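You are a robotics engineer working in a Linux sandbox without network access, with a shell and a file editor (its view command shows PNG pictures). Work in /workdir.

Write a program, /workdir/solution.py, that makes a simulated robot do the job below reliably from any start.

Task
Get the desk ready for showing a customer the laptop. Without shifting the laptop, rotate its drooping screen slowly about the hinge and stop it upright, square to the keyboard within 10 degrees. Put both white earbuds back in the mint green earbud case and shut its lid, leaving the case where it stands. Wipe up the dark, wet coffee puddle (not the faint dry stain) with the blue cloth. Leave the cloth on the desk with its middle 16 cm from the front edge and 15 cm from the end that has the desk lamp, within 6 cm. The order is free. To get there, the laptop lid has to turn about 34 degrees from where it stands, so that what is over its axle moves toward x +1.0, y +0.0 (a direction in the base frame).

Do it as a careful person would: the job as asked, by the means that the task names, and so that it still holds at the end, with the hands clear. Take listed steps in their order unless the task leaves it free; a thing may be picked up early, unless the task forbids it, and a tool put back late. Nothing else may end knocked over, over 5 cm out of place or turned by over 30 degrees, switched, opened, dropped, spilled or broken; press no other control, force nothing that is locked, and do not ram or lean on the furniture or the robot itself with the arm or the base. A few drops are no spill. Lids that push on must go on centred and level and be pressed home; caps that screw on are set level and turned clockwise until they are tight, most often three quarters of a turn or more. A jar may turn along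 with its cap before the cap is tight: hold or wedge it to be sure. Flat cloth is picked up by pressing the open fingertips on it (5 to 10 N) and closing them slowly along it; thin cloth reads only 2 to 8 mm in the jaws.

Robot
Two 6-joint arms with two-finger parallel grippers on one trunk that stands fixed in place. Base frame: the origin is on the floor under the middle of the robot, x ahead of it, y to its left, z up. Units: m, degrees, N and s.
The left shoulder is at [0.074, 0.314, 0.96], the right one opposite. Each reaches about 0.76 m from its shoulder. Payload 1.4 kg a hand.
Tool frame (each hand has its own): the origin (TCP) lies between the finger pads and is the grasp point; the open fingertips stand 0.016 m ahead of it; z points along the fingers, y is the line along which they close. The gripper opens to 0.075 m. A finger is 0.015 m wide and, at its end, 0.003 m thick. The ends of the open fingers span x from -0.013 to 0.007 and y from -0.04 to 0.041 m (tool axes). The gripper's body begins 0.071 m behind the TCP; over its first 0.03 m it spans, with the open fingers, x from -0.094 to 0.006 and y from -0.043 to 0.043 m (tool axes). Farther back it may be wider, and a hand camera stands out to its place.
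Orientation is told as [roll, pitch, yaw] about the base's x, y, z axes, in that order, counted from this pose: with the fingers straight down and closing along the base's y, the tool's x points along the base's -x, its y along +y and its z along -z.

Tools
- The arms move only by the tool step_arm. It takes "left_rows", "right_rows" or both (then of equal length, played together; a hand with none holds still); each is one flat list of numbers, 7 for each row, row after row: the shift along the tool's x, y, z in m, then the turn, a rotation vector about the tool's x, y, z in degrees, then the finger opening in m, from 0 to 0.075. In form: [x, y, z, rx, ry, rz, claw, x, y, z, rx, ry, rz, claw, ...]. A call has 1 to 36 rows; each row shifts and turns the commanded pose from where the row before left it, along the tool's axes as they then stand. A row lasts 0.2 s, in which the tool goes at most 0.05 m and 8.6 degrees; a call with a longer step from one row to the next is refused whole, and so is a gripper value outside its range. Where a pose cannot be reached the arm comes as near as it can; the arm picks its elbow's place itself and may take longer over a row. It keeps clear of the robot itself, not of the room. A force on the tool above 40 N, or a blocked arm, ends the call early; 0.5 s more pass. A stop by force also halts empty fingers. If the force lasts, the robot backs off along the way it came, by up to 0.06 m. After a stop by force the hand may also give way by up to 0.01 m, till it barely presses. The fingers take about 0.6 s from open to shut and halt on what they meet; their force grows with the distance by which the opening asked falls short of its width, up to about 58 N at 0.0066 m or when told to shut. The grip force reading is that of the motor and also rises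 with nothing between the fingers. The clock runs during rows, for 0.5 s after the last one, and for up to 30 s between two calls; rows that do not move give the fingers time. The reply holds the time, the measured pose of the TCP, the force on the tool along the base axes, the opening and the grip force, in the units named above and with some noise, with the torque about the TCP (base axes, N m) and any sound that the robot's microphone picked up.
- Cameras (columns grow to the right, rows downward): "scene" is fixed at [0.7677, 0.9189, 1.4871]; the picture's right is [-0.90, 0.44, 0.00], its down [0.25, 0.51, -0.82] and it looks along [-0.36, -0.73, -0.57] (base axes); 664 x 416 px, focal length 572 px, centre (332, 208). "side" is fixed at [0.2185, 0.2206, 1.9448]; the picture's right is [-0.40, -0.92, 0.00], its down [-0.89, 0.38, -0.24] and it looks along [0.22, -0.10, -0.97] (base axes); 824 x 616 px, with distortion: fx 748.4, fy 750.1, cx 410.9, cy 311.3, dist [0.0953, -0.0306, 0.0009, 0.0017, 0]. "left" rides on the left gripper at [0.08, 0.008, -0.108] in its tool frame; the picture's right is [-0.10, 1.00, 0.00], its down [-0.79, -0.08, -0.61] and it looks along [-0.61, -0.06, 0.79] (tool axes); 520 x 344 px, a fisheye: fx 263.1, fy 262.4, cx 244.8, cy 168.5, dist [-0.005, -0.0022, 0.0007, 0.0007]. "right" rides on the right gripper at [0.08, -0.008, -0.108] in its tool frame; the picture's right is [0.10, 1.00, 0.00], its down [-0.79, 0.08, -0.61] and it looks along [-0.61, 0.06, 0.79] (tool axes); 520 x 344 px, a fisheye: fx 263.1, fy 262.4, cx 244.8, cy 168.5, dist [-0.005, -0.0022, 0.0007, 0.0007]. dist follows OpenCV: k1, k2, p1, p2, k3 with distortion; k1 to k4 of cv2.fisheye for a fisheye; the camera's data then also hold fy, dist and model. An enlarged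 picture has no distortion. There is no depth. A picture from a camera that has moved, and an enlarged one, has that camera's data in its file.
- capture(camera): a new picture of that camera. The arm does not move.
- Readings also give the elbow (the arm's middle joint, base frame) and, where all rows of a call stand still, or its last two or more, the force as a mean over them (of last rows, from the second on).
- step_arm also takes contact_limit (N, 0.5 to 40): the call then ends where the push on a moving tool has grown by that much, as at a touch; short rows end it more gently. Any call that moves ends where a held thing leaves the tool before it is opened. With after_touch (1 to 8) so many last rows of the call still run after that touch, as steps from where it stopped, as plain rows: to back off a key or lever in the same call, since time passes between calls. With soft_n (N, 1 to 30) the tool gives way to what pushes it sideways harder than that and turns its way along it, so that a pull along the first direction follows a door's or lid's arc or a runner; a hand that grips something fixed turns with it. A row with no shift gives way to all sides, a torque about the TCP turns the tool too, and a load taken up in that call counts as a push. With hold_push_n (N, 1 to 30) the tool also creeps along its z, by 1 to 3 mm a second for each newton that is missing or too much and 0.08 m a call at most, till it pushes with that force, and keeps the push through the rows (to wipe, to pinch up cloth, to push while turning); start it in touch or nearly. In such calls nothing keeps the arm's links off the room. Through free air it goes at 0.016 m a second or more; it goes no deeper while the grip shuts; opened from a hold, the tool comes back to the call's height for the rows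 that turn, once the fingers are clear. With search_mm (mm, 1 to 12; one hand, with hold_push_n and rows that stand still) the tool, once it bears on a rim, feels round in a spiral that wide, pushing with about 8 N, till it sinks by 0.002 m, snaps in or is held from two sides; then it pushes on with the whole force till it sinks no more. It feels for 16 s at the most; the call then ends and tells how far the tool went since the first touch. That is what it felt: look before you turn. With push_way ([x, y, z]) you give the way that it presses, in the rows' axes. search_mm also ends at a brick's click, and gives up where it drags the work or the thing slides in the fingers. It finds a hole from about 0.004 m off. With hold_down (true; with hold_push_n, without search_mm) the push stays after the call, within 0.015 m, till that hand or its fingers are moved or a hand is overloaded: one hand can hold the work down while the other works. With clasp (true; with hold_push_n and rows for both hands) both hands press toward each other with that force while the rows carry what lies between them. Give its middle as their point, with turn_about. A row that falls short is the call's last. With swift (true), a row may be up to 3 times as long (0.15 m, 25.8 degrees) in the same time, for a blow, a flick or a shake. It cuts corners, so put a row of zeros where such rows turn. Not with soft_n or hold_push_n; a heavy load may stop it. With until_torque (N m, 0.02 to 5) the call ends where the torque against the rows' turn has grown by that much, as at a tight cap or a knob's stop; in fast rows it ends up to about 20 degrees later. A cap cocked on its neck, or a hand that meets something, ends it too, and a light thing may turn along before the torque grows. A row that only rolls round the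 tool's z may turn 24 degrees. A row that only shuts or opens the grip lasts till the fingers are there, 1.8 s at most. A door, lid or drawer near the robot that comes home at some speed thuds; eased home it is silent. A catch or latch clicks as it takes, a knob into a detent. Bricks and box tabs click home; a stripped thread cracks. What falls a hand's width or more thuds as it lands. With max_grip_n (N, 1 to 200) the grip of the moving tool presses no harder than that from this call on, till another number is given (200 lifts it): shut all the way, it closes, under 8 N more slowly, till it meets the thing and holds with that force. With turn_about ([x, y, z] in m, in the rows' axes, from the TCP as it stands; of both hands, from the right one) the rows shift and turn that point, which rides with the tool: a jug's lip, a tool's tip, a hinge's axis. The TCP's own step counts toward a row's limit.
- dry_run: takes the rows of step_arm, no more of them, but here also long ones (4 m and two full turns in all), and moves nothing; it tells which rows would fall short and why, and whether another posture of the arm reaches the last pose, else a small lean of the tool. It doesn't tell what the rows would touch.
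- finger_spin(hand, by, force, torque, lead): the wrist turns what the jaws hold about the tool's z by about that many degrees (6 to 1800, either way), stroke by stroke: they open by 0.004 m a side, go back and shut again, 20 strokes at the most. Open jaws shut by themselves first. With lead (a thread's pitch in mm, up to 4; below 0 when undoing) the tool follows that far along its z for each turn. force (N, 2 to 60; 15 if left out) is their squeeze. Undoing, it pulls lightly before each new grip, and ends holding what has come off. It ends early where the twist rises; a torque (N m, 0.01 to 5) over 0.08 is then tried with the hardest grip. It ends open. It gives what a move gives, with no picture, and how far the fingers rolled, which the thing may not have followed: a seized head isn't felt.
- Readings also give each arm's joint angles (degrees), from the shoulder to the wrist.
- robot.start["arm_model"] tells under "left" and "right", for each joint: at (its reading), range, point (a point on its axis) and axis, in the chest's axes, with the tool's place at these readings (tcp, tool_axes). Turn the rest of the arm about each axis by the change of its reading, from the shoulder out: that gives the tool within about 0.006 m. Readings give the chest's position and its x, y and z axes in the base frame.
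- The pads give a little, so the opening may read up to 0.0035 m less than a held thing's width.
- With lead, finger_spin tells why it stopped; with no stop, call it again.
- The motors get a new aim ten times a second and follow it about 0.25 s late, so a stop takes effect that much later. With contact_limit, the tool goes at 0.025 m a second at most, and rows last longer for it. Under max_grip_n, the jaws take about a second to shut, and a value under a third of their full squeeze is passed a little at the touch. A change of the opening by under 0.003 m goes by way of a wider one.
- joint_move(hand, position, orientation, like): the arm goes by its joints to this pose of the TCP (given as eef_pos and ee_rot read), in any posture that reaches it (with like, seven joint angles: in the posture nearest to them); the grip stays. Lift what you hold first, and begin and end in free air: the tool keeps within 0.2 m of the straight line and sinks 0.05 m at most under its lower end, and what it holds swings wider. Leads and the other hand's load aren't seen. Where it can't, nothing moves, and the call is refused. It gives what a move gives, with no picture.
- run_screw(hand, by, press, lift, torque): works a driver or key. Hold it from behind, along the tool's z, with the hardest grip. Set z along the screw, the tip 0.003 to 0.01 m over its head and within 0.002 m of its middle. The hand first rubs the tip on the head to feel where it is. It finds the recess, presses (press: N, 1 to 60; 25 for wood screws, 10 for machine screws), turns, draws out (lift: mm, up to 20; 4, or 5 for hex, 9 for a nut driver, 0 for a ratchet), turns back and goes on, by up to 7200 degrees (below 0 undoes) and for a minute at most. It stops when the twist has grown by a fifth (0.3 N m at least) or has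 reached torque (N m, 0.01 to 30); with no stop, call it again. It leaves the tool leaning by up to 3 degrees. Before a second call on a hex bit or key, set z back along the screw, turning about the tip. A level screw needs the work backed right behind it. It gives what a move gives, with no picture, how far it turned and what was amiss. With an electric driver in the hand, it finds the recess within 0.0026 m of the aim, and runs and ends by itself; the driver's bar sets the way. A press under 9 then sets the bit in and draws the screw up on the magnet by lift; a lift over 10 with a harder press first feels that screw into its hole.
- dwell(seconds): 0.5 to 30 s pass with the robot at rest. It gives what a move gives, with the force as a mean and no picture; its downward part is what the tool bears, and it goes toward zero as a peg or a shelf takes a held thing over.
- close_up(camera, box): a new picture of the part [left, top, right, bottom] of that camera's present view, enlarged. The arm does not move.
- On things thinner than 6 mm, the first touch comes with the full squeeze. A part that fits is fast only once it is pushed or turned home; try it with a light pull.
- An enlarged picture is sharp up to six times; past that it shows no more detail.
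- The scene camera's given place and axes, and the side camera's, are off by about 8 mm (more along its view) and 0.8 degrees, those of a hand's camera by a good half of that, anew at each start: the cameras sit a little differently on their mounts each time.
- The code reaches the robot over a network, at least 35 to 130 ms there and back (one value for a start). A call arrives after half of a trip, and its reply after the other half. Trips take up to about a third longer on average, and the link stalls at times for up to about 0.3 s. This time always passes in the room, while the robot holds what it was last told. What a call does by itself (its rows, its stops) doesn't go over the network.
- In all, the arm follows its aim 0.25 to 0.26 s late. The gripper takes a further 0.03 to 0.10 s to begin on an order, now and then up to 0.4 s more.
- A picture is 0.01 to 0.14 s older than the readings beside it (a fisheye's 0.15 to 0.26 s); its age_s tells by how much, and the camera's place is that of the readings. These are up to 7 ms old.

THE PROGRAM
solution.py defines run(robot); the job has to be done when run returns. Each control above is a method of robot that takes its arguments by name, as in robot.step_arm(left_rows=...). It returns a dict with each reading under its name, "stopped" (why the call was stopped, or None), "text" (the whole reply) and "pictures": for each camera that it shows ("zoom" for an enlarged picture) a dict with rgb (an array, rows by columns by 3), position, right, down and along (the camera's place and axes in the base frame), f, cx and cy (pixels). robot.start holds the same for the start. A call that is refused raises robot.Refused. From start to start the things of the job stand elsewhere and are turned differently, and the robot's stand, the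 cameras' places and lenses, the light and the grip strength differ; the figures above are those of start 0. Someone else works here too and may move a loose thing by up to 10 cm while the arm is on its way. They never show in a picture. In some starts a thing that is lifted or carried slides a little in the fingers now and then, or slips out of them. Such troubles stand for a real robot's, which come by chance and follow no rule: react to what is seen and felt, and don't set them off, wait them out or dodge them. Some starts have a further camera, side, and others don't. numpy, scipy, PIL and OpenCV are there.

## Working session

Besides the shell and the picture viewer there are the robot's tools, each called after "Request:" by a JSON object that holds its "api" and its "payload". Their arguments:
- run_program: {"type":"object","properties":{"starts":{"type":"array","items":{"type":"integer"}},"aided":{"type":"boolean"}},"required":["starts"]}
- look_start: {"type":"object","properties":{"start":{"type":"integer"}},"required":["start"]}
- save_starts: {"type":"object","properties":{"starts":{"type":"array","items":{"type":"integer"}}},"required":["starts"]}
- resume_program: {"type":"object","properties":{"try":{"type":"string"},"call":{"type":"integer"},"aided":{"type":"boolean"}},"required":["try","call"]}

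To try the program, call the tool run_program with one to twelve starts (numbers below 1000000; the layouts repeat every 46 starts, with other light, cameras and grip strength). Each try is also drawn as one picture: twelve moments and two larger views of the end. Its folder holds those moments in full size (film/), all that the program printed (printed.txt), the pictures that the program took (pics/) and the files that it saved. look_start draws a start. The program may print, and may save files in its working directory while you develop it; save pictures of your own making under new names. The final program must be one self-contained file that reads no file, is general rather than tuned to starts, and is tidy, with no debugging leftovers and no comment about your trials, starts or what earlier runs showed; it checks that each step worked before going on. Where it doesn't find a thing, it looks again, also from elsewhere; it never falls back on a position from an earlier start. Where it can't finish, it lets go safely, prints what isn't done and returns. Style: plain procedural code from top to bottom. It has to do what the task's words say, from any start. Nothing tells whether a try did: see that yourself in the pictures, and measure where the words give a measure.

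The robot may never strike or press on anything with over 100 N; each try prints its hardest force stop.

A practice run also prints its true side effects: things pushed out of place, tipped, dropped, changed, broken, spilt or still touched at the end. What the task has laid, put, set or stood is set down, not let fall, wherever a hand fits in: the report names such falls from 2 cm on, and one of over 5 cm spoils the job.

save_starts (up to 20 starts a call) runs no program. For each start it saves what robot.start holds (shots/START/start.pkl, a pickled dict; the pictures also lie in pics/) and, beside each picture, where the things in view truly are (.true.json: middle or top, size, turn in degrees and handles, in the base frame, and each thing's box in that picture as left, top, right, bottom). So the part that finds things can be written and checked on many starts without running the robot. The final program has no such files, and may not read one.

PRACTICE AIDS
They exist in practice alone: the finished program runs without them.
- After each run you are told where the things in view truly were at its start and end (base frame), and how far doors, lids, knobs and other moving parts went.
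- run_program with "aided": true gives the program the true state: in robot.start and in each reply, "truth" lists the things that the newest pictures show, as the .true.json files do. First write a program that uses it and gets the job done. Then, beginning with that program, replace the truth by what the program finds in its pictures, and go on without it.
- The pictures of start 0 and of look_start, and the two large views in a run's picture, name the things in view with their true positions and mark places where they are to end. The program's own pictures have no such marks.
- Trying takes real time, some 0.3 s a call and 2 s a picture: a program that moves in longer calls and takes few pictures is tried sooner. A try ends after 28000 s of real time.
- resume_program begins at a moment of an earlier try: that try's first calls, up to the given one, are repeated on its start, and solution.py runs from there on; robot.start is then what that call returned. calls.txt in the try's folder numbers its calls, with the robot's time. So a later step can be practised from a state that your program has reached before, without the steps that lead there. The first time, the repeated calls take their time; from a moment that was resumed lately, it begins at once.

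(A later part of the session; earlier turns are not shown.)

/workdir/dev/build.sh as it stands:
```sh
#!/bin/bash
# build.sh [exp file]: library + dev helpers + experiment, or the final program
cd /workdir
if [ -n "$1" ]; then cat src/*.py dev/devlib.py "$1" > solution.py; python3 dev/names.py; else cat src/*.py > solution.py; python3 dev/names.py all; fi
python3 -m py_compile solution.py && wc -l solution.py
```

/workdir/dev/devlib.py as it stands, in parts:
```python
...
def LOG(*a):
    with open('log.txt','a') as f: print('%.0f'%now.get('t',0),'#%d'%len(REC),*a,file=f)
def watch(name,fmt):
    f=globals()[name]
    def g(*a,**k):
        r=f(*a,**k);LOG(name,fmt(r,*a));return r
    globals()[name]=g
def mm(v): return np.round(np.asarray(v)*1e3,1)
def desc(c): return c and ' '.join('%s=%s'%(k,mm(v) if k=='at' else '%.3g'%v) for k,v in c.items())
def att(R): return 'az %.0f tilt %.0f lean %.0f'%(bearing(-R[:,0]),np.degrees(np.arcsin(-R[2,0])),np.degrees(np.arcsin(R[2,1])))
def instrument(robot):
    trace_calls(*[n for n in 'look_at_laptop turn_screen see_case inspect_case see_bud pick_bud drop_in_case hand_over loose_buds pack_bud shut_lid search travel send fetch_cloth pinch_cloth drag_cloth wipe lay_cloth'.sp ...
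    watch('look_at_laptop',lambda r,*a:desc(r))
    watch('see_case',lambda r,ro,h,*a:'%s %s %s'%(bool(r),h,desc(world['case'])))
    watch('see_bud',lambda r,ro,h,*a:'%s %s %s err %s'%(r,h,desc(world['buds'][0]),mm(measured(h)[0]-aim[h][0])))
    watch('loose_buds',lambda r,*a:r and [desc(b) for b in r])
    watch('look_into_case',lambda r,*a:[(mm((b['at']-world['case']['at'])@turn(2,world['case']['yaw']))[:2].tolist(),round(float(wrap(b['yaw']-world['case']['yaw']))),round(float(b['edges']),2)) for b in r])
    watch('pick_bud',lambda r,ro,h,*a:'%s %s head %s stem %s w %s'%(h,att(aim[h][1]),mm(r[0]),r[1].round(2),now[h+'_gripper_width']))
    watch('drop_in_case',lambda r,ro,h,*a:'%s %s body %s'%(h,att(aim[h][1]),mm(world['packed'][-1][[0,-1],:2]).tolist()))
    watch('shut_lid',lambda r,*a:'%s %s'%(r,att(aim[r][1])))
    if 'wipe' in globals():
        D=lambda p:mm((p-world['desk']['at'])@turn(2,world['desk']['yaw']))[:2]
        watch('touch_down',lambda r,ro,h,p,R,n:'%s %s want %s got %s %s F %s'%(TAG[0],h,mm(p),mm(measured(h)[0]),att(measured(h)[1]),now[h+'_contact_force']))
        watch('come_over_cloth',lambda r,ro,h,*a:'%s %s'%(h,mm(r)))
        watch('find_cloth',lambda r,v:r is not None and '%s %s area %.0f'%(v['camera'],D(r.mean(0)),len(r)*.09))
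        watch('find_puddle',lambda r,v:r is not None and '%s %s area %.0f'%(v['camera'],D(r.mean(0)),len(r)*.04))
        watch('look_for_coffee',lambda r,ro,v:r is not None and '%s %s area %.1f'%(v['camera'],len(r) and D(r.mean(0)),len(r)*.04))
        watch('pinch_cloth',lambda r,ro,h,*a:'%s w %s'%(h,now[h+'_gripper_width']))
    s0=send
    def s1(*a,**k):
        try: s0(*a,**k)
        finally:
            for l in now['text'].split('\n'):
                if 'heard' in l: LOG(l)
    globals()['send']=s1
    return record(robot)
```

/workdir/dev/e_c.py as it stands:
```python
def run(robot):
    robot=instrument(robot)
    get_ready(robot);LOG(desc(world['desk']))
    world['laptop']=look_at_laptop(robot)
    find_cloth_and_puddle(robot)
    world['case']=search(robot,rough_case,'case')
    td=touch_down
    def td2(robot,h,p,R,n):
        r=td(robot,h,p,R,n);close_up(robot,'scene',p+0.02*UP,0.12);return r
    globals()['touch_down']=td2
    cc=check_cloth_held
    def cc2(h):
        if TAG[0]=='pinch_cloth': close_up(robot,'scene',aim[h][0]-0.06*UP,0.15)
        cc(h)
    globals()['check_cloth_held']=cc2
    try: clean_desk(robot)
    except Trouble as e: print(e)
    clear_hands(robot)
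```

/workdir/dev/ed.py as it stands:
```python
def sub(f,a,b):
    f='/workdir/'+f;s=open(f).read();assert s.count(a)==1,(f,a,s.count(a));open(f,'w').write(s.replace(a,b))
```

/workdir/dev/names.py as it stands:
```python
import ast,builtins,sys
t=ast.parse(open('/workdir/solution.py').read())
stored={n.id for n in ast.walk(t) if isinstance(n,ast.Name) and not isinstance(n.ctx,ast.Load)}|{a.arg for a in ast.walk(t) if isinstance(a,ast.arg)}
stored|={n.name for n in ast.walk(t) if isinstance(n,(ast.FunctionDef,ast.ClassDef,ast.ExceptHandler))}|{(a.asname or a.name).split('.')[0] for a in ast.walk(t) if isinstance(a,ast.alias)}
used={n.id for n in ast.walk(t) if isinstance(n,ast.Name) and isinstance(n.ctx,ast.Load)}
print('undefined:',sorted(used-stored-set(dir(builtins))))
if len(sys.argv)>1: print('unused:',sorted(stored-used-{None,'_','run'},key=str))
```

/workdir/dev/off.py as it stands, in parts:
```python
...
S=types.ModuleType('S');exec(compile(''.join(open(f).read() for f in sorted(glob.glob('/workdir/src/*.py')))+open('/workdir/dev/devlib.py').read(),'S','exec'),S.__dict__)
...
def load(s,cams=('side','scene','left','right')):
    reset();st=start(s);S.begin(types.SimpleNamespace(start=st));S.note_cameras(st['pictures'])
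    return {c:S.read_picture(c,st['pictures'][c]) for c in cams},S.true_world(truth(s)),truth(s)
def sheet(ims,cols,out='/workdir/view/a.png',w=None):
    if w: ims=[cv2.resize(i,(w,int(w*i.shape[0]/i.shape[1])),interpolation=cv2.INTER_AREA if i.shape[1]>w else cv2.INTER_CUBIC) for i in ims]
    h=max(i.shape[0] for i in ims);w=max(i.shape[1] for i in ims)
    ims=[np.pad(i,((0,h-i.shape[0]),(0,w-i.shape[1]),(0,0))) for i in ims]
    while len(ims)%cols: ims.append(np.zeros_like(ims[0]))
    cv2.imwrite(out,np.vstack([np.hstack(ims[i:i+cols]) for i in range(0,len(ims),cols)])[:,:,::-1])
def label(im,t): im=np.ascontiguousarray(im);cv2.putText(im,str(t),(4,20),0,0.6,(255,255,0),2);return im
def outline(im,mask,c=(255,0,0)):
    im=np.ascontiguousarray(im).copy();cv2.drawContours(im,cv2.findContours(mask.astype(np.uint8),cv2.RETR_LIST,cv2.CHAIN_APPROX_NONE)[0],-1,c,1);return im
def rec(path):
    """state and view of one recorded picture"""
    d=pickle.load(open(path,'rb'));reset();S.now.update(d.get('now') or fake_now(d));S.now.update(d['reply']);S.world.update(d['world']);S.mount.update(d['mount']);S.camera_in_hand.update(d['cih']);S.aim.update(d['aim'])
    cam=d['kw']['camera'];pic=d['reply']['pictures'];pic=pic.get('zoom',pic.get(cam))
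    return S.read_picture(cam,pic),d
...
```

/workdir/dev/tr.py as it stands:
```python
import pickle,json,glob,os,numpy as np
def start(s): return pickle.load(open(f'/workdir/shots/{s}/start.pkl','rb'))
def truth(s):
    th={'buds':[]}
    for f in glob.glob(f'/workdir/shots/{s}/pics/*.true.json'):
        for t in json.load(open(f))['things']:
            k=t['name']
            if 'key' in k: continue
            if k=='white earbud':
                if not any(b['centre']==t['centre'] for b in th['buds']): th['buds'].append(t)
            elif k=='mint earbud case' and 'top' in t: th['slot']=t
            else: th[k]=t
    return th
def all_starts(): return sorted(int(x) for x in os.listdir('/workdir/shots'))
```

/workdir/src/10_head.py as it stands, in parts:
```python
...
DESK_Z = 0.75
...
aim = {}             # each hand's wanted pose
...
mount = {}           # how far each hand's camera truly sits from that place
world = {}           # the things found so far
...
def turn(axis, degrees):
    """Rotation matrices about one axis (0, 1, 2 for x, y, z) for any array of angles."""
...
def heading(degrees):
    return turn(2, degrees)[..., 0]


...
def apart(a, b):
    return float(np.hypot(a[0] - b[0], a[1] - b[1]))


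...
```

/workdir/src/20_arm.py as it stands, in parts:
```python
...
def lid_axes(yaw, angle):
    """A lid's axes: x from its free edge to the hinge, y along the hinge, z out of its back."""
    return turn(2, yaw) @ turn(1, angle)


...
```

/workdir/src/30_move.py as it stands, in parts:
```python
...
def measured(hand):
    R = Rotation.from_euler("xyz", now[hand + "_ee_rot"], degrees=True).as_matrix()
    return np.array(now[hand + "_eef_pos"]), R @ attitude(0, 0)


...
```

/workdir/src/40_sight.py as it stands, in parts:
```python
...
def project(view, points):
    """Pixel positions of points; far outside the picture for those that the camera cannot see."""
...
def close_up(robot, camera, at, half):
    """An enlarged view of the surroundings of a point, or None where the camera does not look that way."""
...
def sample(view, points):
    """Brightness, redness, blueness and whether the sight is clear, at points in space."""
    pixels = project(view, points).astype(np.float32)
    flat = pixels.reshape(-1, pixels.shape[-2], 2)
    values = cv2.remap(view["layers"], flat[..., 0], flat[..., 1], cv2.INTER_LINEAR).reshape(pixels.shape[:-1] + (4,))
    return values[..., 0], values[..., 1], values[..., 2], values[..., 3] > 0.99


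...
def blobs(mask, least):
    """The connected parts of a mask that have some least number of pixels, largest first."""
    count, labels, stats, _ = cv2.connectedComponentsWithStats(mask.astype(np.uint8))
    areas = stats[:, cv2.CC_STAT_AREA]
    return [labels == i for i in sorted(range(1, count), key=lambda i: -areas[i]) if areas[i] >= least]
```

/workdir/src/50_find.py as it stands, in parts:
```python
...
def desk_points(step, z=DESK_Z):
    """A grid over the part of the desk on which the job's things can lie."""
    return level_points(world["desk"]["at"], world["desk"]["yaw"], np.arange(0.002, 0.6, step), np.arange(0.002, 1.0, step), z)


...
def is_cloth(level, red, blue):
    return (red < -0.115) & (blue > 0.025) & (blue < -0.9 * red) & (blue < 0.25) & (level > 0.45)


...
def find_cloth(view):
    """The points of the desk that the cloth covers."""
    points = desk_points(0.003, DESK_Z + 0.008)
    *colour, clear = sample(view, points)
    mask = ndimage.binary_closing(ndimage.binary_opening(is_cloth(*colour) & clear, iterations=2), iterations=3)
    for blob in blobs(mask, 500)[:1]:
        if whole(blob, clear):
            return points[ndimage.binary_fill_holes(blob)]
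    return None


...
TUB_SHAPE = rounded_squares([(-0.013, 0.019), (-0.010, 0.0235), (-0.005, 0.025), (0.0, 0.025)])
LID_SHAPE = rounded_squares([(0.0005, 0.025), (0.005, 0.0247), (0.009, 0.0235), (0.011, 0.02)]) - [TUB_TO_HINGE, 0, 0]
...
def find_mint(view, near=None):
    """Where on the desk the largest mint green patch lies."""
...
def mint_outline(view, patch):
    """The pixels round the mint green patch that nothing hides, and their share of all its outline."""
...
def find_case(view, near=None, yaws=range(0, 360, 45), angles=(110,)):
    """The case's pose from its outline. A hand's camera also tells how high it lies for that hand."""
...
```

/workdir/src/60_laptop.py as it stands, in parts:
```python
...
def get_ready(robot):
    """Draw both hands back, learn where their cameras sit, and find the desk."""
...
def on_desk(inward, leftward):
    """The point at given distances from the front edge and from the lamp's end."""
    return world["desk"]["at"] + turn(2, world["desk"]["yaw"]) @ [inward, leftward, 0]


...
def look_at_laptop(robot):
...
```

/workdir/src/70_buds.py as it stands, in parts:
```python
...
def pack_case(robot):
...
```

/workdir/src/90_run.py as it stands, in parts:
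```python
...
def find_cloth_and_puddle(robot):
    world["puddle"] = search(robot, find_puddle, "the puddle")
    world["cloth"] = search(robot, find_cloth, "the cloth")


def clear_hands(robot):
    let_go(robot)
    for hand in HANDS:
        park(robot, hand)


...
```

View /workdir/view/a.png

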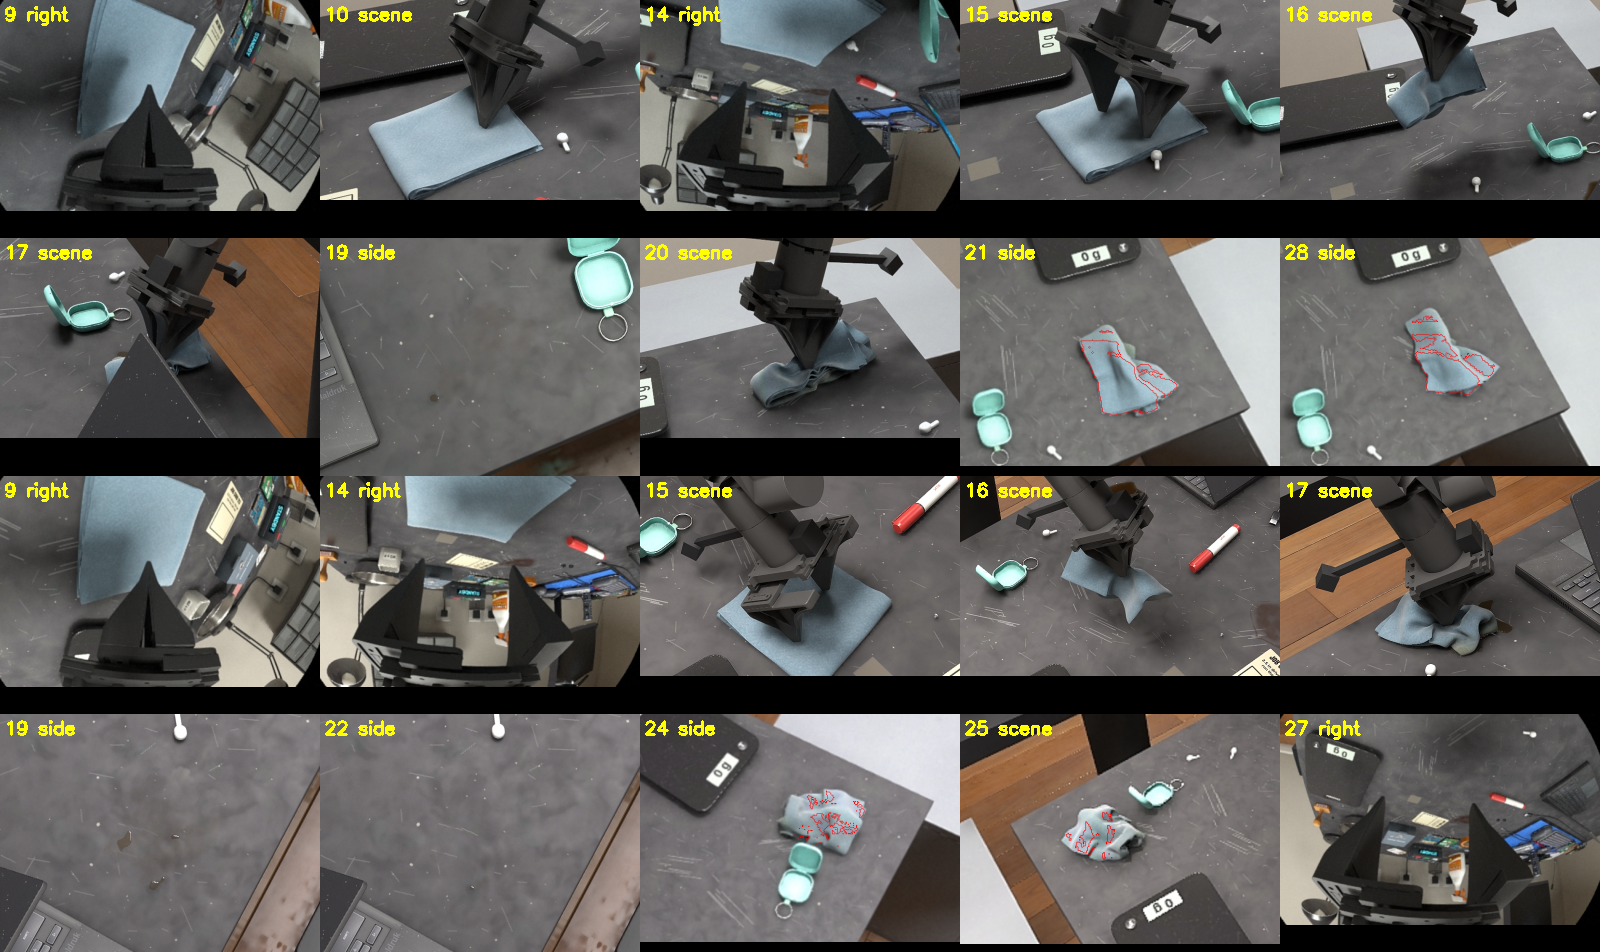

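```bash
cd /workdir/dev; cat > t13.py <<'E'
from off import *
ims=[]
for r,ids in (('020_start0',(21,28)),('020_start9',(24,25,28))):
  for i in ids:
    v,d=rec(f'/workdir/runs/{r}/rec{i:03d}.pkl')
    P=S.desk_points(0.003,0.758)[:150,:200];l,r_,b,c=S.sample(v,P)
    bl=lambda a:cv2.GaussianBlur(a,(0,0),1.2)
    rgb=cv2.remap(v['rgb'],S.project(v,P).astype(np.float32),None,1)
    cm=lambda a:cv2.applyColorMap(np.uint8(np.clip(a,0,1)*255),cv2.COLORMAP_JET)[:,:,::-1]
    ims+=[rgb,cm(bl(-r_)/0.2),cm(bl(b)/0.2+0.5),cm(bl(-r_-b)/0.2),cm(l/2)]
sheet(ims,5,w=310)
E
python3 t13.py
```

```text
(no output)
```

View /workdir/view/a.png

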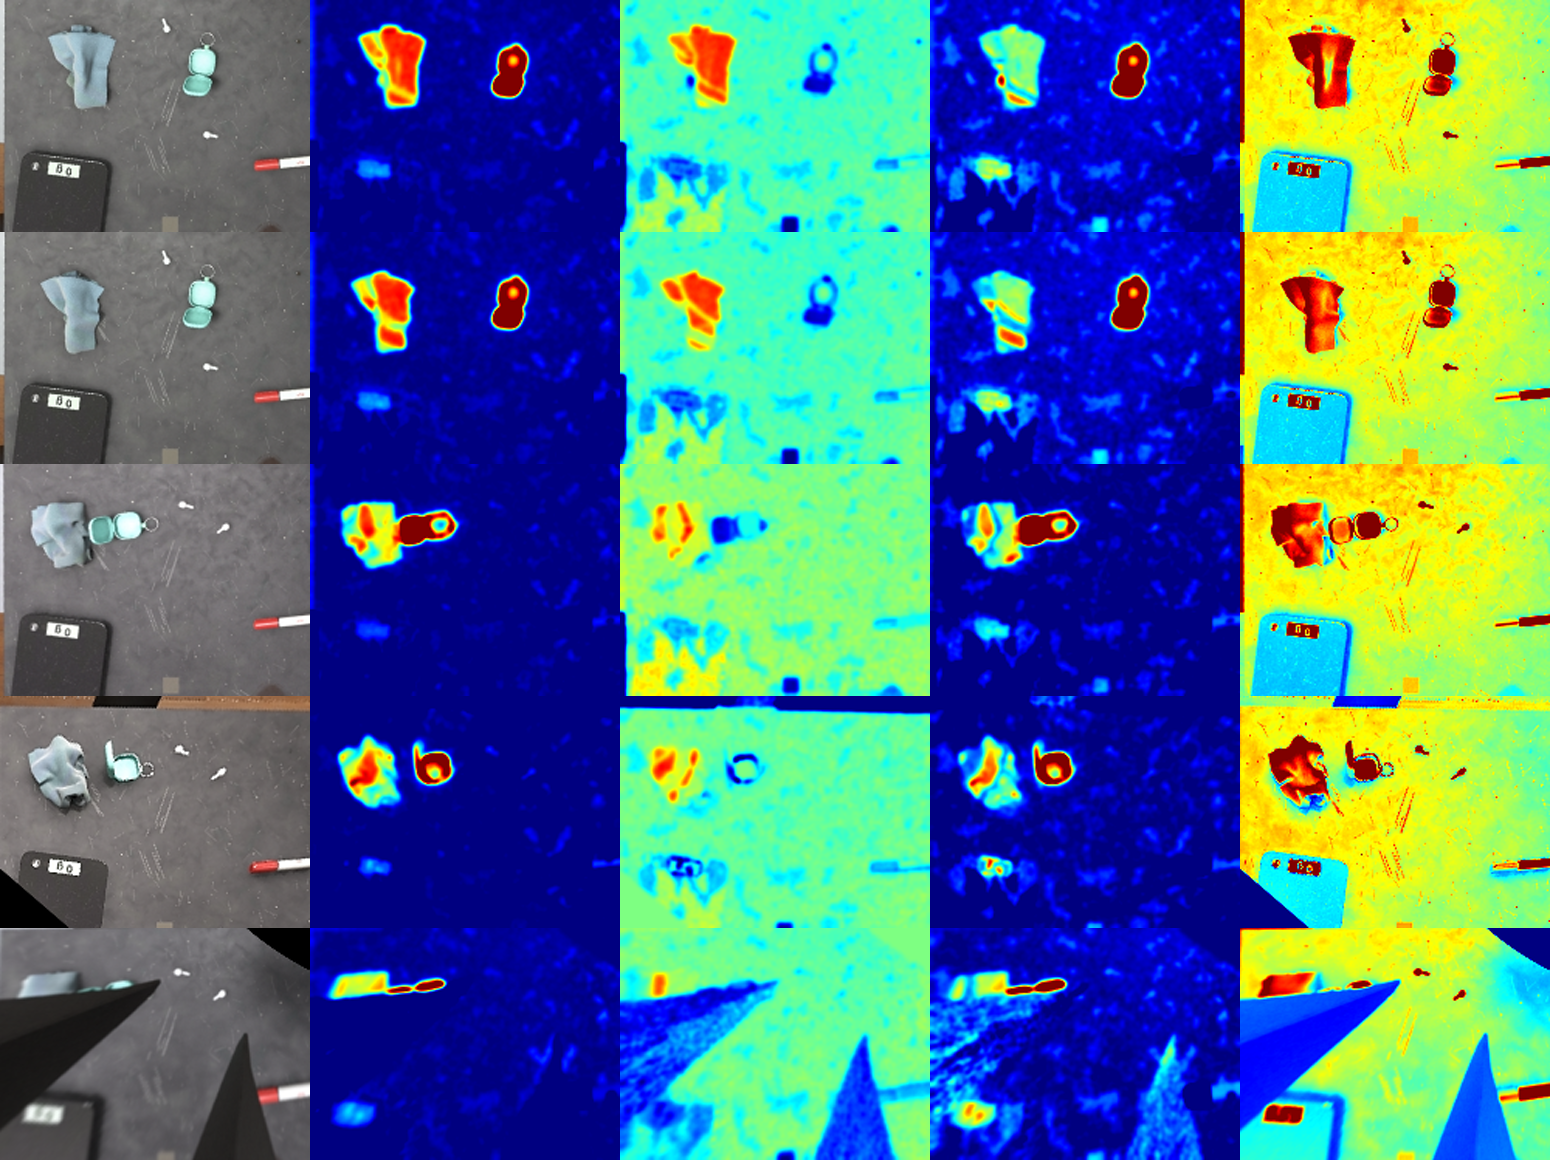

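```bash
cd /workdir
python3 - <<'E'
import sys;sys.path.insert(0,'dev')
from ed import sub
sub('src/50_find.py','''    return (red < -0.115) & (blue > 0.025) & (blue < -0.9 * red) & (blue < 0.25) & (level > 0.45)
''','''    """Blue, or the greenish grey that it turns where it has taken up coffee."""
    return (red < -0.05) & (red > -0.35) & (red + blue > -0.18) & (red + blue < 0) & (level > 0.45)
''')
sub('src/50_find.py','''    points = desk_points(0.003, DESK_Z + 0.008)
    *colour, clear = sample(view, points)
    mask = ndimage.binary_closing(ndimage.binary_opening(is_cloth(*colour) & clear, iterations=2), iterations=3)
    for blob in blobs(mask, 500)[:1]:
''','''    points = desk_points(0.003, DESK_Z + 0.012)
    *colour, clear = sample(view, points)
    mask = is_cloth(*(cv2.GaussianBlur(layer, (0, 0), 1.0) for layer in colour)) & clear
    mask = ndimage.binary_closing(ndimage.binary_opening(mask, iterations=3), iterations=3)
    for blob in blobs(mask, 500)[:1]:
''')
E
cd dev; cat > t13.py <<'E'
from off import *
E=[]
for s in all_starts():
    V,W,th=load(s);S.world['desk']=W['desk'];c=np.array(th['folded blue wiping cloth']['centre']);o=[]
    for k,v in V.items():
        r=S.find_cloth(v)
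        if r is not None:
            e=S.apart(r.mean(0),c);E.append(e)
            if e>0.025 or not 170<len(r)*.09<260: o.append('%s e %.0f area %.0f'%(k,e*1e3,len(r)*.09))
        elif k in('side','scene'): o.append(k+' none')
    if o: print(s,o,end='; ')
print(len(E),np.median(E))
for r,ids in (('020_start0',(21,28)),('020_start9',range(24,34))):
  for i in ids:
    v,d=rec(f'/workdir/runs/{r}/rec{i:03d}.pkl');c=S.find_cloth(v)
    print(r,i,v['camera'],c is not None and (S.mm(c.mean(0)-S.on_desk(0,0)),len(c)*.09))
E
python3 t13.py
```

```text
2 ['scene none']; 3 ['scene none']; 4 ['scene none']; 5 ['scene none']; 6 ['scene none']; 7 ['side none']; 9 ['scene e 29 area 233']; 13 ['scene e 31 area 242']; 15 ['scene none']; 23 ['scene none']; 28 ['scene none']; 30 ['scene none']; 37 ['scene none']; 38 ['scene e 36 area 253']; 39 ['scene e 31 area 247']; 41 ['scene none']; 42 ['side none']; 43 ['scene none']; 44 ['side none', 'scene e 26 area 257']; 99 ['side none', 'scene none']; 145 ['scene e 27 area 241']; 1000 ['scene none']; 5003 ['scene none']; 77777 ['scene e 26 area 244']; 93 0.011464169758357465
020_start0 21 side (array([121.4, 168.2,  12. ]), 138.24)
020_start0 28 side (array([146.4, 150.3,  12. ]), 120.86999999999999)
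020_start9 24 side (array([133.2, 123.2,  12. ]), 115.83)
020_start9 25 scene (array([152.4, 115.3,  12. ]), 108.53999999999999)
020_start9 26 right False
020_start9 27 right False
020_start9 28 left False
020_start9 29 left False
020_start9 30 right (array([144. , 127.7,  12. ]), 123.66)
020_start9 31 right False
020_start9 32 left False
020_start9 33 left False
```

```bash
cd /workdir; cat > dev/e_b.py <<'E'
def run(robot):
    robot=instrument(robot)
    get_ready(robot);LOG(desc(world['desk']),mm(mount['left']),mm(mount['right']))
    world['laptop']=look_at_laptop(robot)
    find_cloth_and_puddle(robot)
    try: pack_case(robot)
    except Trouble as e: print(e)
    clear_hands(robot)
    close_up(robot,'side',world['case']['at'],0.06)
E
sed -i "s/        watch('touch_down',.*/        watch('touch_down',lambda r,ro,h,p,R,n:'%s %s want %s err %s F %s'%(TAG[0],h[0],mm(p),mm(measured(h)[0]-p),now[h+'_contact_force']))/" dev/devlib.py
python3 - <<'E'
import sys;sys.path.insert(0,'dev')
from ed import sub
sub('dev/devlib.py','''def desc(c): return c and ' '.join('%s=%s'%(k,mm(v) if k=='at' else '%.3g'%v) for k,v in c.items())''','''def desc(c): return c and ' '.join('%s=%s'%(k[:2],' '.join('%.1f'%x for x in mm(v)) if k=='at' else '%.3g'%v) for k,v in c.items() if not('edges' in c and k in('contrast','likeness')))''')
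sub('dev/devlib.py','''watch('see_bud',lambda r,ro,h,*a:'%s %s %s err %s'%(r,h,desc(world['buds'][0]),mm(measured(h)[0]-aim[h][0])))''','''watch('see_bud',lambda r,ro,h,*a:'%s %s %s'%(r,h[0],desc(world['buds'][0])))''')
sub('dev/devlib.py','''watch('see_case',lambda r,ro,h,*a:'%s %s %s'%(bool(r),h,desc(world['case'])))''','''watch('see_case',lambda r,ro,h,*a:'%s %s %s err %s'%(bool(r),h[0],desc(world['case']),mm(measured(h)[0]-aim[h][0])))''')
E
dev/build.sh dev/e_b.py
```

```text
undefined: []
1690 solution.py
```

Request:
{"api": "run_program", "payload": {"starts": [8,3]}}

```text
start 8: the program ran to its end; ended at 196 s after 115 calls; force stops 0; side effects: none; picture: runs/021_start8/film.png
truly, at the start (base frame, m): laptop lid middle [0.505, 0.4, 0.844], turned to 55.9 degrees (shut 0.0, open 115.0); white earbud middle [0.404, -0.077, 0.755], turned -17.0 degrees; mint earbud case top [0.503, -0.025, 0.752], turned 105.0 degrees; white earbud middle [0.556, 0.109, 0.755], turned -62.0 degrees; mint earbud case lid middle [0.46, -0.037, 0.785], turned to 110.5 degrees (shut 0.0, open 125.0); folded blue wiping cloth middle [0.69, -0.035, 0.753], its own corners [[0.603, 0.029, 0.751], [0.603, 0.022, 0.753], [0.607, 0.024, 0.754], [0.611, 0.027, 0.756]], 27% lying open; desk front corner top [0.45, -0.1, 0.75], turned -90.0 degrees; laptop control key middle [0.452, 0.512, 0.765], slid to -0.0 (shut 0.0, open 0.001); laptop fn key middle [0.452, 0.495, 0.765], slid to -0.0 (shut 0.0, open 0.001); laptop sys key middle [0.452, 0.478, 0.765], slid to -0.0 (shut 0.0, open 0.001); laptop shift key middle [0.469, 0.504, 0.765], slid to -0.0 (shut 0.0, open 0.001); laptop alt key middle [0.452, 0.462, 0.765], slid to -0.0 (shut 0.0, open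 0.001); laptop z key middle [0.469, 0.478, 0.765], slid to -0.0 (shut 0.0, open 0.001); laptop caps key middle [0.487, 0.508, 0.765], slid to -0.0 (shut 0.0, open 0.001); laptop x key middle [0.469, 0.462, 0.765], slid to -0.0 (shut 0.0, open 0.001); laptop a key middle [0.487, 0.486, 0.765], slid to -0.0 (shut 0.0, open 0.001)
truly, at the end (base frame, m): laptop lid middle [0.505, 0.4, 0.844], turned to 55.9 degrees (shut 0.0, open 115.0); white earbud middle [0.497, -0.034, 0.757], turned -14.0 degrees; mint earbud case top [0.504, -0.028, 0.752], turned 109.0 degrees; white earbud middle [0.512, -0.032, 0.757], turned 172.0 degrees; mint earbud case lid middle [0.505, -0.027, 0.772], turned to -0.0 degrees (shut 0.0, open 125.0); folded blue wiping cloth middle [0.69, -0.035, 0.753], its own corners [[0.603, 0.029, 0.751], [0.603, 0.022, 0.753], [0.607, 0.024, 0.754], [0.611, 0.027, 0.756]], 27% lying open; desk front corner top [0.45, -0.1, 0.75], turned -90.0 degrees; laptop control key middle [0.452, 0.512, 0.765], slid to -0.0 (shut 0.0, open 0.001); laptop fn key middle [0.452, 0.495, 0.765], slid to -0.0 (shut 0.0, open 0.001); laptop sys key middle [0.452, 0.478, 0.765], slid to -0.0 (shut 0.0, open 0.001); laptop alt key middle [0.452, 0.462, 0.765], slid to -0.0 (shut 0.0, open 0.001); laptop shift key middle [0.469, 0.504, 0.765], slid to -0.0 (shut 0.0, open 0.001); laptop z key middle [0.469, 0.478, 0.765], slid to -0.0 (shut 0.0, open 0.001); laptop x key middle [0.469, 0.462, 0.765], slid to -0.0 (shut 0.0, open 0.001); laptop space key middle [0.452, 0.412, 0.765], slid to -0.0 (shut 0.0, open 0.001); laptop c key middle [0.469, 0.446, 0.765], slid to -0.0 (shut 0.0, open 0.001)
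truly, parts that move: laptop lid turns from 0 (shut) to 115 (open) degrees: 55.9 at the start, 55.9 to 55.9 on the way, 55.9 at the end; mint earbud case lid turns from 0 (shut) to 125 (open) degrees: 110.5 at the start, -0 to 111.2 on the way, -0 at the end; laptop control key slides from 0 (shut) to 1 (open) mm: -0 at the start, -0 to -0 on the way, -0 at the end; laptop fn key slides from 0 (shut) to 1 (open) mm: -0 at the start, -0 to -0 on the way, -0 at the end; laptop sys key slides from 0 (shut) to 1 (open) mm: -0 at the start, -0 to -0 on the way, -0 at the end; laptop shift key slides from 0 (shut) to 1 (open) mm: -0 at the start, -0 to -0 on the way, -0 at the end; laptop alt key slides from 0 (shut) to 1 (open) mm: -0 at the start, -0 to -0 on the way, -0 at the end; laptop z key slides from 0 (shut) to 1 (open) mm: -0 at the start, -0 to -0 on the way, -0 at the end

start 3: the program ran to its end; ended at 372 s after 169 calls; force stops 0; side effects: none; picture: runs/021_start3/film.png
truly, at the start (base frame, m): laptop lid middle [0.555, 0.35, 0.844], turned to 55.9 degrees (shut 0.0, open 115.0); white earbud middle [0.523, 0.045, 0.755], turned 170.0 degrees; mint earbud case top [0.495, -0.154, 0.752], turned -132.0 degrees; white earbud middle [0.567, 0.087, 0.755], turned -132.0 degrees; mint earbud case lid middle [0.528, -0.184, 0.785], turned to 110.5 degrees (shut 0.0, open 125.0); folded blue wiping cloth middle [0.74, -0.085, 0.753], its own corners [[0.653, -0.021, 0.751], [0.653, -0.028, 0.753], [0.657, -0.026, 0.754], [0.661, -0.023, 0.756]], 27% lying open; desk front corner top [0.5, -0.15, 0.75], turned -90.0 degrees; mint earbud case middle [0.492, -0.152, 0.757], turned -132.0 degrees; earbud case ring middle [0.465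, -0.122, 0.752], turned to -0.0 degrees (shut 0.0, open 100.0); laptop control key middle [0.502, 0.462, 0.765], slid to -0.0 (shut 0.0, open 0.001); laptop fn key middle [0.502, 0.445, 0.765], slid to -0.0 (shut 0.0, open 0.001); laptop sys key middle [0.502, 0.428, 0.765], slid to -0.0 (shut 0.0, open 0.001); laptop shift key middle [0.519, 0.454, 0.765], slid to -0.0 (shut 0.0, open 0.001); laptop alt key middle [0.502, 0.412, 0.765], slid to -0.0 (shut 0.0, open 0.001); laptop z key middle [0.519, 0.428, 0.765], slid to -0.0 (shut 0.0, open 0.001); laptop caps key middle [0.537, 0.458, 0.765], slid to -0.0 (shut 0.0, open 0.001)
truly, at the end (base frame, m): laptop lid middle [0.555, 0.35, 0.844], turned to 55.9 degrees (shut 0.0, open 115.0); white earbud middle [0.523, 0.045, 0.755], turned 170.0 degrees; mint earbud case top [0.495, -0.154, 0.752], turned -132.0 degrees; white earbud middle [0.493, -0.159, 0.758], turned -173.0 degrees; mint earbud case lid middle [0.528, -0.184, 0.785], turned to 110.5 degrees (shut 0.0, open 125.0); folded blue wiping cloth middle [0.74, -0.085, 0.753], its own corners [[0.653, -0.021, 0.751], [0.653, -0.028, 0.753], [0.657, -0.026, 0.754], [0.661, -0.023, 0.756]], 27% lying open; desk front corner top [0.5, -0.15, 0.75], turned -90.0 degrees
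truly, parts that move: laptop lid turns from 0 (shut) to 115 (open) degrees: 55.9 at the start, 55.9 to 55.9 on the way, 55.9 at the end; mint earbud case lid turns from 0 (shut) to 125 (open) degrees: 110.5 at the start, 110.5 to 110.5 on the way, 110.5 at the end; earbud case ring turns from 0 (shut) to 100 (open) degrees: -0 at the start, -0 to -0 on the way, -0 at the end; laptop control key slides from 0 (shut) to 1 (open) mm: -0 at the start, -0 to -0 on the way, -0 at the end; laptop fn key slides from 0 (shut) to 1 (open) mm: -0 at the start, -0 to -0 on the way, -0 at the end; laptop sys key slides from 0 (shut) to 1 (open) mm: -0 at the start, -0 to -0 on the way, -0 at the end; laptop shift key slides from 0 (shut) to 1 (open) mm: -0 at the start, -0 to -0 on the way, -0 at the end; laptop alt key slides from 0 (shut) to 1 (open) mm: -0 at the start, -0 to -0 on the way, -0 at the end
1 of 2 earbuds are in the case: the left hand cannot get at an earbud
```

```bash
cd /workdir; for r in runs/021_*; do echo $r; cut -c1-150 $r/log.txt | tail -n +5 | head -60; done
```

```text
runs/021_start3
18 #9 loose_buds ['at=571.7 76.3 755.6 ya=138 co=0.87 li=0.973', 'at=521.4 32.8 755.6 ya=84 co=0.873 li=0.963']
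29 #10 see_bud True l at=564.0 87.4 755.6 ya=138 ed=1.02
32 #11 see_bud True l at=570.4 91.7 755.6 ya=140 ed=1.04
37 #11 touch_down pick_bud l want [568.5  93.5 766.9] err [-6.7  3.3 -2.4] F [-0.9, 0.9, 6.7]
37 #12 see_bud True l at=574.1 91.0 753.0 ya=140 ed=1.04
42 #12 touch_down pick_bud l want [579.2  89.4 764.5] err [-2.6  0.2  0.4] F [5.8, -2.4, 6.6]
42 #13 see_bud True l at=576.2 88.9 753.5 ya=140 ed=1.05
46 #13 touch_down pick_bud l want [577.   90.4 764.9] err [-2.3  1.5 -0.4] F [0.9, -0.2, 6.5]
46 #14 see_bud True l at=576.2 89.3 753.0 ya=140 ed=1.05
52 #14 pick_bud left az -42 tilt 18 lean -0 head [ 0.7 -0.  11.8] stem [ 0.96 -0.01 -0.3 ] w 0.0112
56 #15 see_case True l at=499.0 -144.4 751.3 ya=-38.8 an=107 mi=1.42 sh=0.718 err [-1.5 -1.1 -3.3]
58 #17 TROUBLE in drop_in_case see_case : the case is no longer where it was
82 #18 loose_buds ['at=571.6 77.8 755.6 ya=129 co=0.881 li=0.975', 'at=521.4 32.8 755.6 ya=84 co=0.873 li=0.963']
93 #19 see_bud True l at=566.2 88.2 755.6 ya=130 ed=1.04
96 #20 see_bud True l at=568.9 93.5 755.6 ya=130 ed=1.04
101 #20 touch_down pick_bud l want [566.4  96.5 766.9] err [-6.5  3.5 -3.5] F [1.7, -0.1, 9.2]
101 #21 see_bud True l at=572.6 91.1 751.8 ya=130 ed=1
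106 #21 touch_down pick_bud l want [576.9  90.5 763.4] err [-2.2  2.1  0.1] F [1.8, -1.8, 8.1]
106 #22 see_bud True l at=573.8 91.6 752.1 ya=130 ed=1.04
110 #22 touch_down pick_bud l want [573.6  92.5 763.5] err [-3.2  2.4  0.2] F [1.8, -0.2, 7.1]
110 #23 see_bud True l at=573.5 91.2 752.2 ya=130 ed=1.03
116 #23 pick_bud left az -50 tilt 24 lean -0 head [ 0.1  0.  12.5] stem [ 0.92  0.   -0.39] w 0.0112
120 #25 TROUBLE in drop_in_case see_case : the case is no longer where it was
145 #26 loose_buds ['at=573.5 77.9 755.6 ya=123 co=0.876 li=0.976', 'at=521.4 32.8 755.6 ya=84 co=0.876 li=0.962']
156 #27 see_bud True l at=567.1 88.6 755.6 ya=122 ed=1.04
159 #28 see_bud True l at=573.1 93.3 755.6 ya=124 ed=1.04
164 #28 touch_down pick_bud l want [571.2  95.  766.9] err [-5.1  2.9 -2.4] F [-5.7, 2.6, 8.7]
164 #29 see_bud True l at=576.1 92.2 753.0 ya=124 ed=1.05
169 #29 touch_down pick_bud l want [579.6  91.  764.5] err [0.3 0.  0.8] F [1.0, -0.5, 3.1]
169 #30 see_bud True l at=580.1 89.2 754.0 ya=124 ed=1.05
174 #30 pick_bud left az -43 tilt 18 lean -0 head [ 2.1 -0.  11.2] stem [ 0.95  0.07 -0.31] w 0.0112
179 #31 see_case True l at=497.8 -143.6 754.9 ya=-38.7 an=127 mi=1.47 sh=0.711 err [-1.3 -1.7 -2.6]
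180 #32 see_case True l at=500.7 -142.7 756.2 ya=-39.4 an=139 mi=1.51 sh=0.727 err [ 1.6 -1.7  3.6]
196 #32 drop_in_case left az -72 tilt 36 lean 5 body [[3.0, -10.2], [-13.0, -0.0]]
198 #33 see_case True l at=493.6 -141.6 754.1 ya=-38.7 an=114 mi=1.09 sh=0.999 err [ 0.6 -1.5 -0.9]
198 #33 look_into_case [([-12.9, -13.0], 103, 0.85)]
211 #34 loose_buds ['at=521.4 32.8 755.6 ya=84 co=0.873 li=0.962']
222 #35 see_bud True r at=516.1 37.4 755.6 ya=76 ed=1.02
225 #36 see_bud True r at=518.5 38.4 755.6 ya=78 ed=0.966
229 #36 touch_down pick_bud r want [516.2  34.7 767.5] err [-3.9 -2.5  1.5] F [2.3, 1.7, 8.3]
229 #37 see_bud True r at=519.2 33.7 756.2 ya=80 ed=0.851
234 #37 touch_down pick_bud r want [521.   32.6 769. ] err [-3.6 -1.6  0.1] F [-3.3, -1.6, 7.4]
234 #38 TROUBLE in pick_bud see_bud : no earbud lies where one was seen
246 #39 loose_buds ['at=521.4 32.8 755.6 ya=84 co=0.875 li=0.962']
256 #40 see_bud True r at=516.0 37.8 755.6 ya=78 ed=1.03
259 #41 see_bud True r at=516.7 36.1 755.6 ya=76 ed=0.942
263 #41 touch_down pick_bud r want [514.5  32.3 767.5] err [-5.7 -1.8  1.3] F [-3.7, -3.5, 8.9]
263 #42 TROUBLE in pick_bud see_bud : no earbud lies where one was seen
276 #43 loose_buds None
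276 #44 loose_buds None
284 #45 loose_buds None
286 #46 loose_buds None
300 #47 loose_buds ['at=939.0 309.9 755.6 ya=270 co=0.689 li=0.852']
300 #47 TROUBLE in pack_bud pick_bud : the left hand cannot get at an earbud
308 #48 loose_buds None
308 #49 loose_buds None
316 #50 loose_buds None
318 #51 loose_buds None
332 #52 loose_buds ['at=937.5 311.0 755.6 ya=276 co=0.67 li=0.847']
332 #52 TROUBLE in pack_bud pick_bud : the left hand cannot get at an earbud
runs/021_start8
18 #9 loose_buds ['at=569.9 108.6 755.6 ya=207 co=0.734 li=0.936', 'at=412.9 -72.3 755.6 ya=255 co=0.633 li=0.929']
30 #10 see_bud True l at=572.0 105.6 755.6 ya=210 ed=1.05
33 #11 see_bud True l at=568.4 106.9 755.6 ya=210 ed=1.05
37 #11 touch_down pick_bud l want [565.  104.9 766.9] err [-4.1  0.5  3.2] F [0.5, 0.6, 8.2]
37 #12 see_bud True l at=563.2 105.5 758.6 ya=210 ed=1.05
41 #12 touch_down pick_bud l want [564.  103.  770.1] err [-2.1  0.   0.2] F [-1.1, 0.8, 5.9]
41 #13 see_bud True l at=563.0 105.2 758.9 ya=210 ed=1.05
47 #13 pick_bud left az 30 tilt 24 lean -0 head [ 2.7  0.  11.3] stem [ 0.92 -0.   -0.4 ] w 0.0112
56 #14 see_case True l at=502.1 -36.7 770.6 ya=195 an=112 mi=1.08 sh=0.605 err [-2.   0.7 -7.7]
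57 #15 see_case True l at=503.4 -37.7 771.3 ya=195 an=113 mi=1.07 sh=0.648 err [-2.   1.9 -5.7]
73 #15 drop_in_case left az -104 tilt 24 lean 5 body [[-2.5, 10.3], [-11.3, -6.5]]
74 #16 see_case True l at=505.4 -32.7 772.6 ya=196 an=113 mi=1.02 sh=0.948 err [-1.5  1.8 -2.3]
74 #16 look_into_case [([-1.1, 16.2], -114, 0.91)]
85 #17 loose_buds ['at=413.7 -71.5 755.6 ya=255 co=0.632 li=0.888']
98 #18 see_bud True l at=402.0 -88.7 755.6 ya=256 ed=1.05
101 #19 see_bud True l at=399.9 -87.4 755.6 ya=254 ed=1.05
105 #19 touch_down pick_bud l want [398.8 -86.9 767.2] err [-1.   1.5  4.3] F [2.8, -3.6, 9.1]
105 #20 see_bud True l at=399.5 -83.8 758.8 ya=256 ed=1.05
110 #20 touch_down pick_bud l want [399.3 -84.8 771.5] err [-1.8  1.1  0.1] F [-1.4, 1.1, 5.9]
110 #21 see_bud True l at=400.8 -82.4 759.0 ya=256 ed=1.05
114 #21 touch_down pick_bud l want [401.6 -83.1 771.6] err [-3.   0.9  0.2] F [2.3, -3.4, 6.2]
114 #22 see_bud True l at=400.4 -82.8 759.2 ya=258 ed=1.05
119 #22 pick_bud left az -104 tilt 6 lean 6 head [ 1.2  0.  12.6] stem [-0.99  0.01  0.11] w 0.011
124 #23 see_case True l at=504.1 -35.1 769.0 ya=197 an=116 mi=1.22 sh=0.706 err [-0.5  3.  -5.5]
125 #24 see_case True l at=503.7 -36.3 768.5 ya=197 an=118 mi=1.24 sh=0.703 err [ 0.1  1.3 -2.2]
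141 #24 drop_in_case left az -104 tilt 30 lean 0 body [[1.3, -9.9], [10.6, 6.6]]
143 #25 see_case True l at=506.9 -33.1 773.8 ya=196 an=113 mi=0.876 sh=0.91 err [ 0.4  1.6 -2.4]
143 #25 look_into_case [([-0.6, 15.1], -116, 0.9), ([4.2, -2.6], 56, 0.88)]
162 #26 see_case True r at=505.4 -30.7 758.2 ya=194 an=109 mi=0.606 sh=0.999 err [ 0.9  0.  -1.5]
180 #26 heard: click
184 #26 shut_lid right az -74 tilt 5 lean 20
188 #27 see_case True r at=501.0 -30.1 764.8 ya=198 an=-1.93 mi=0.15 sh=0.998 err [0.2 0.5 4.3]
```

```bash
cd /workdir/dev; cat > t14.py <<'E'
from off import *
# t14.py run cols width ids : pictures with mint outline and fitted case
def draw(v,c,im,col):
    for body in (c['at']+S.TUB_SHAPE@S.turn(2,c['yaw']).T,c['at']+S.TUB_TO_HINGE*S.heading(c['yaw'])+S.LID_SHAPE@S.lid_axes(c['yaw'],c['angle']).T):
        cv2.polylines(im,[cv2.convexHull(S.project(v,body).round().astype(np.int32))],True,col,1)
if __name__=='__main__':
  ims=[]
  for i in sys.argv[4:]:
    v,d=rec(f'/workdir/runs/{sys.argv[1]}/rec{int(i):03d}.pkl');im=outline(v['rgb'],v['clear'],(120,0,0));k=d['world']['case']
    if d['tag']=='see_case':
        patch=S.find_mint(v,k['at']);t=''
        if patch is not None:
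            o,sh=S.mint_outline(v,patch);t='%.2f'%sh
            for p in o: cv2.circle(im,tuple(int(x) for x in p),2,(255,0,255),-1)
        c=S.find_case(v,k['at'],k['yaw']+np.array([-10,10]),(k['angle'],))
        if c: draw(v,c,im,(255,255,0))
    else: t=''
    ims.append(label(im,f"{i} {v['camera']} {t}"))
  sheet(ims,int(sys.argv[2]),w=int(sys.argv[3]))
E
python3 t14.py 021_start3 4 390 15 16 24 31 32 33 36 37 38 41 42 13
```

```text
(no output)
```

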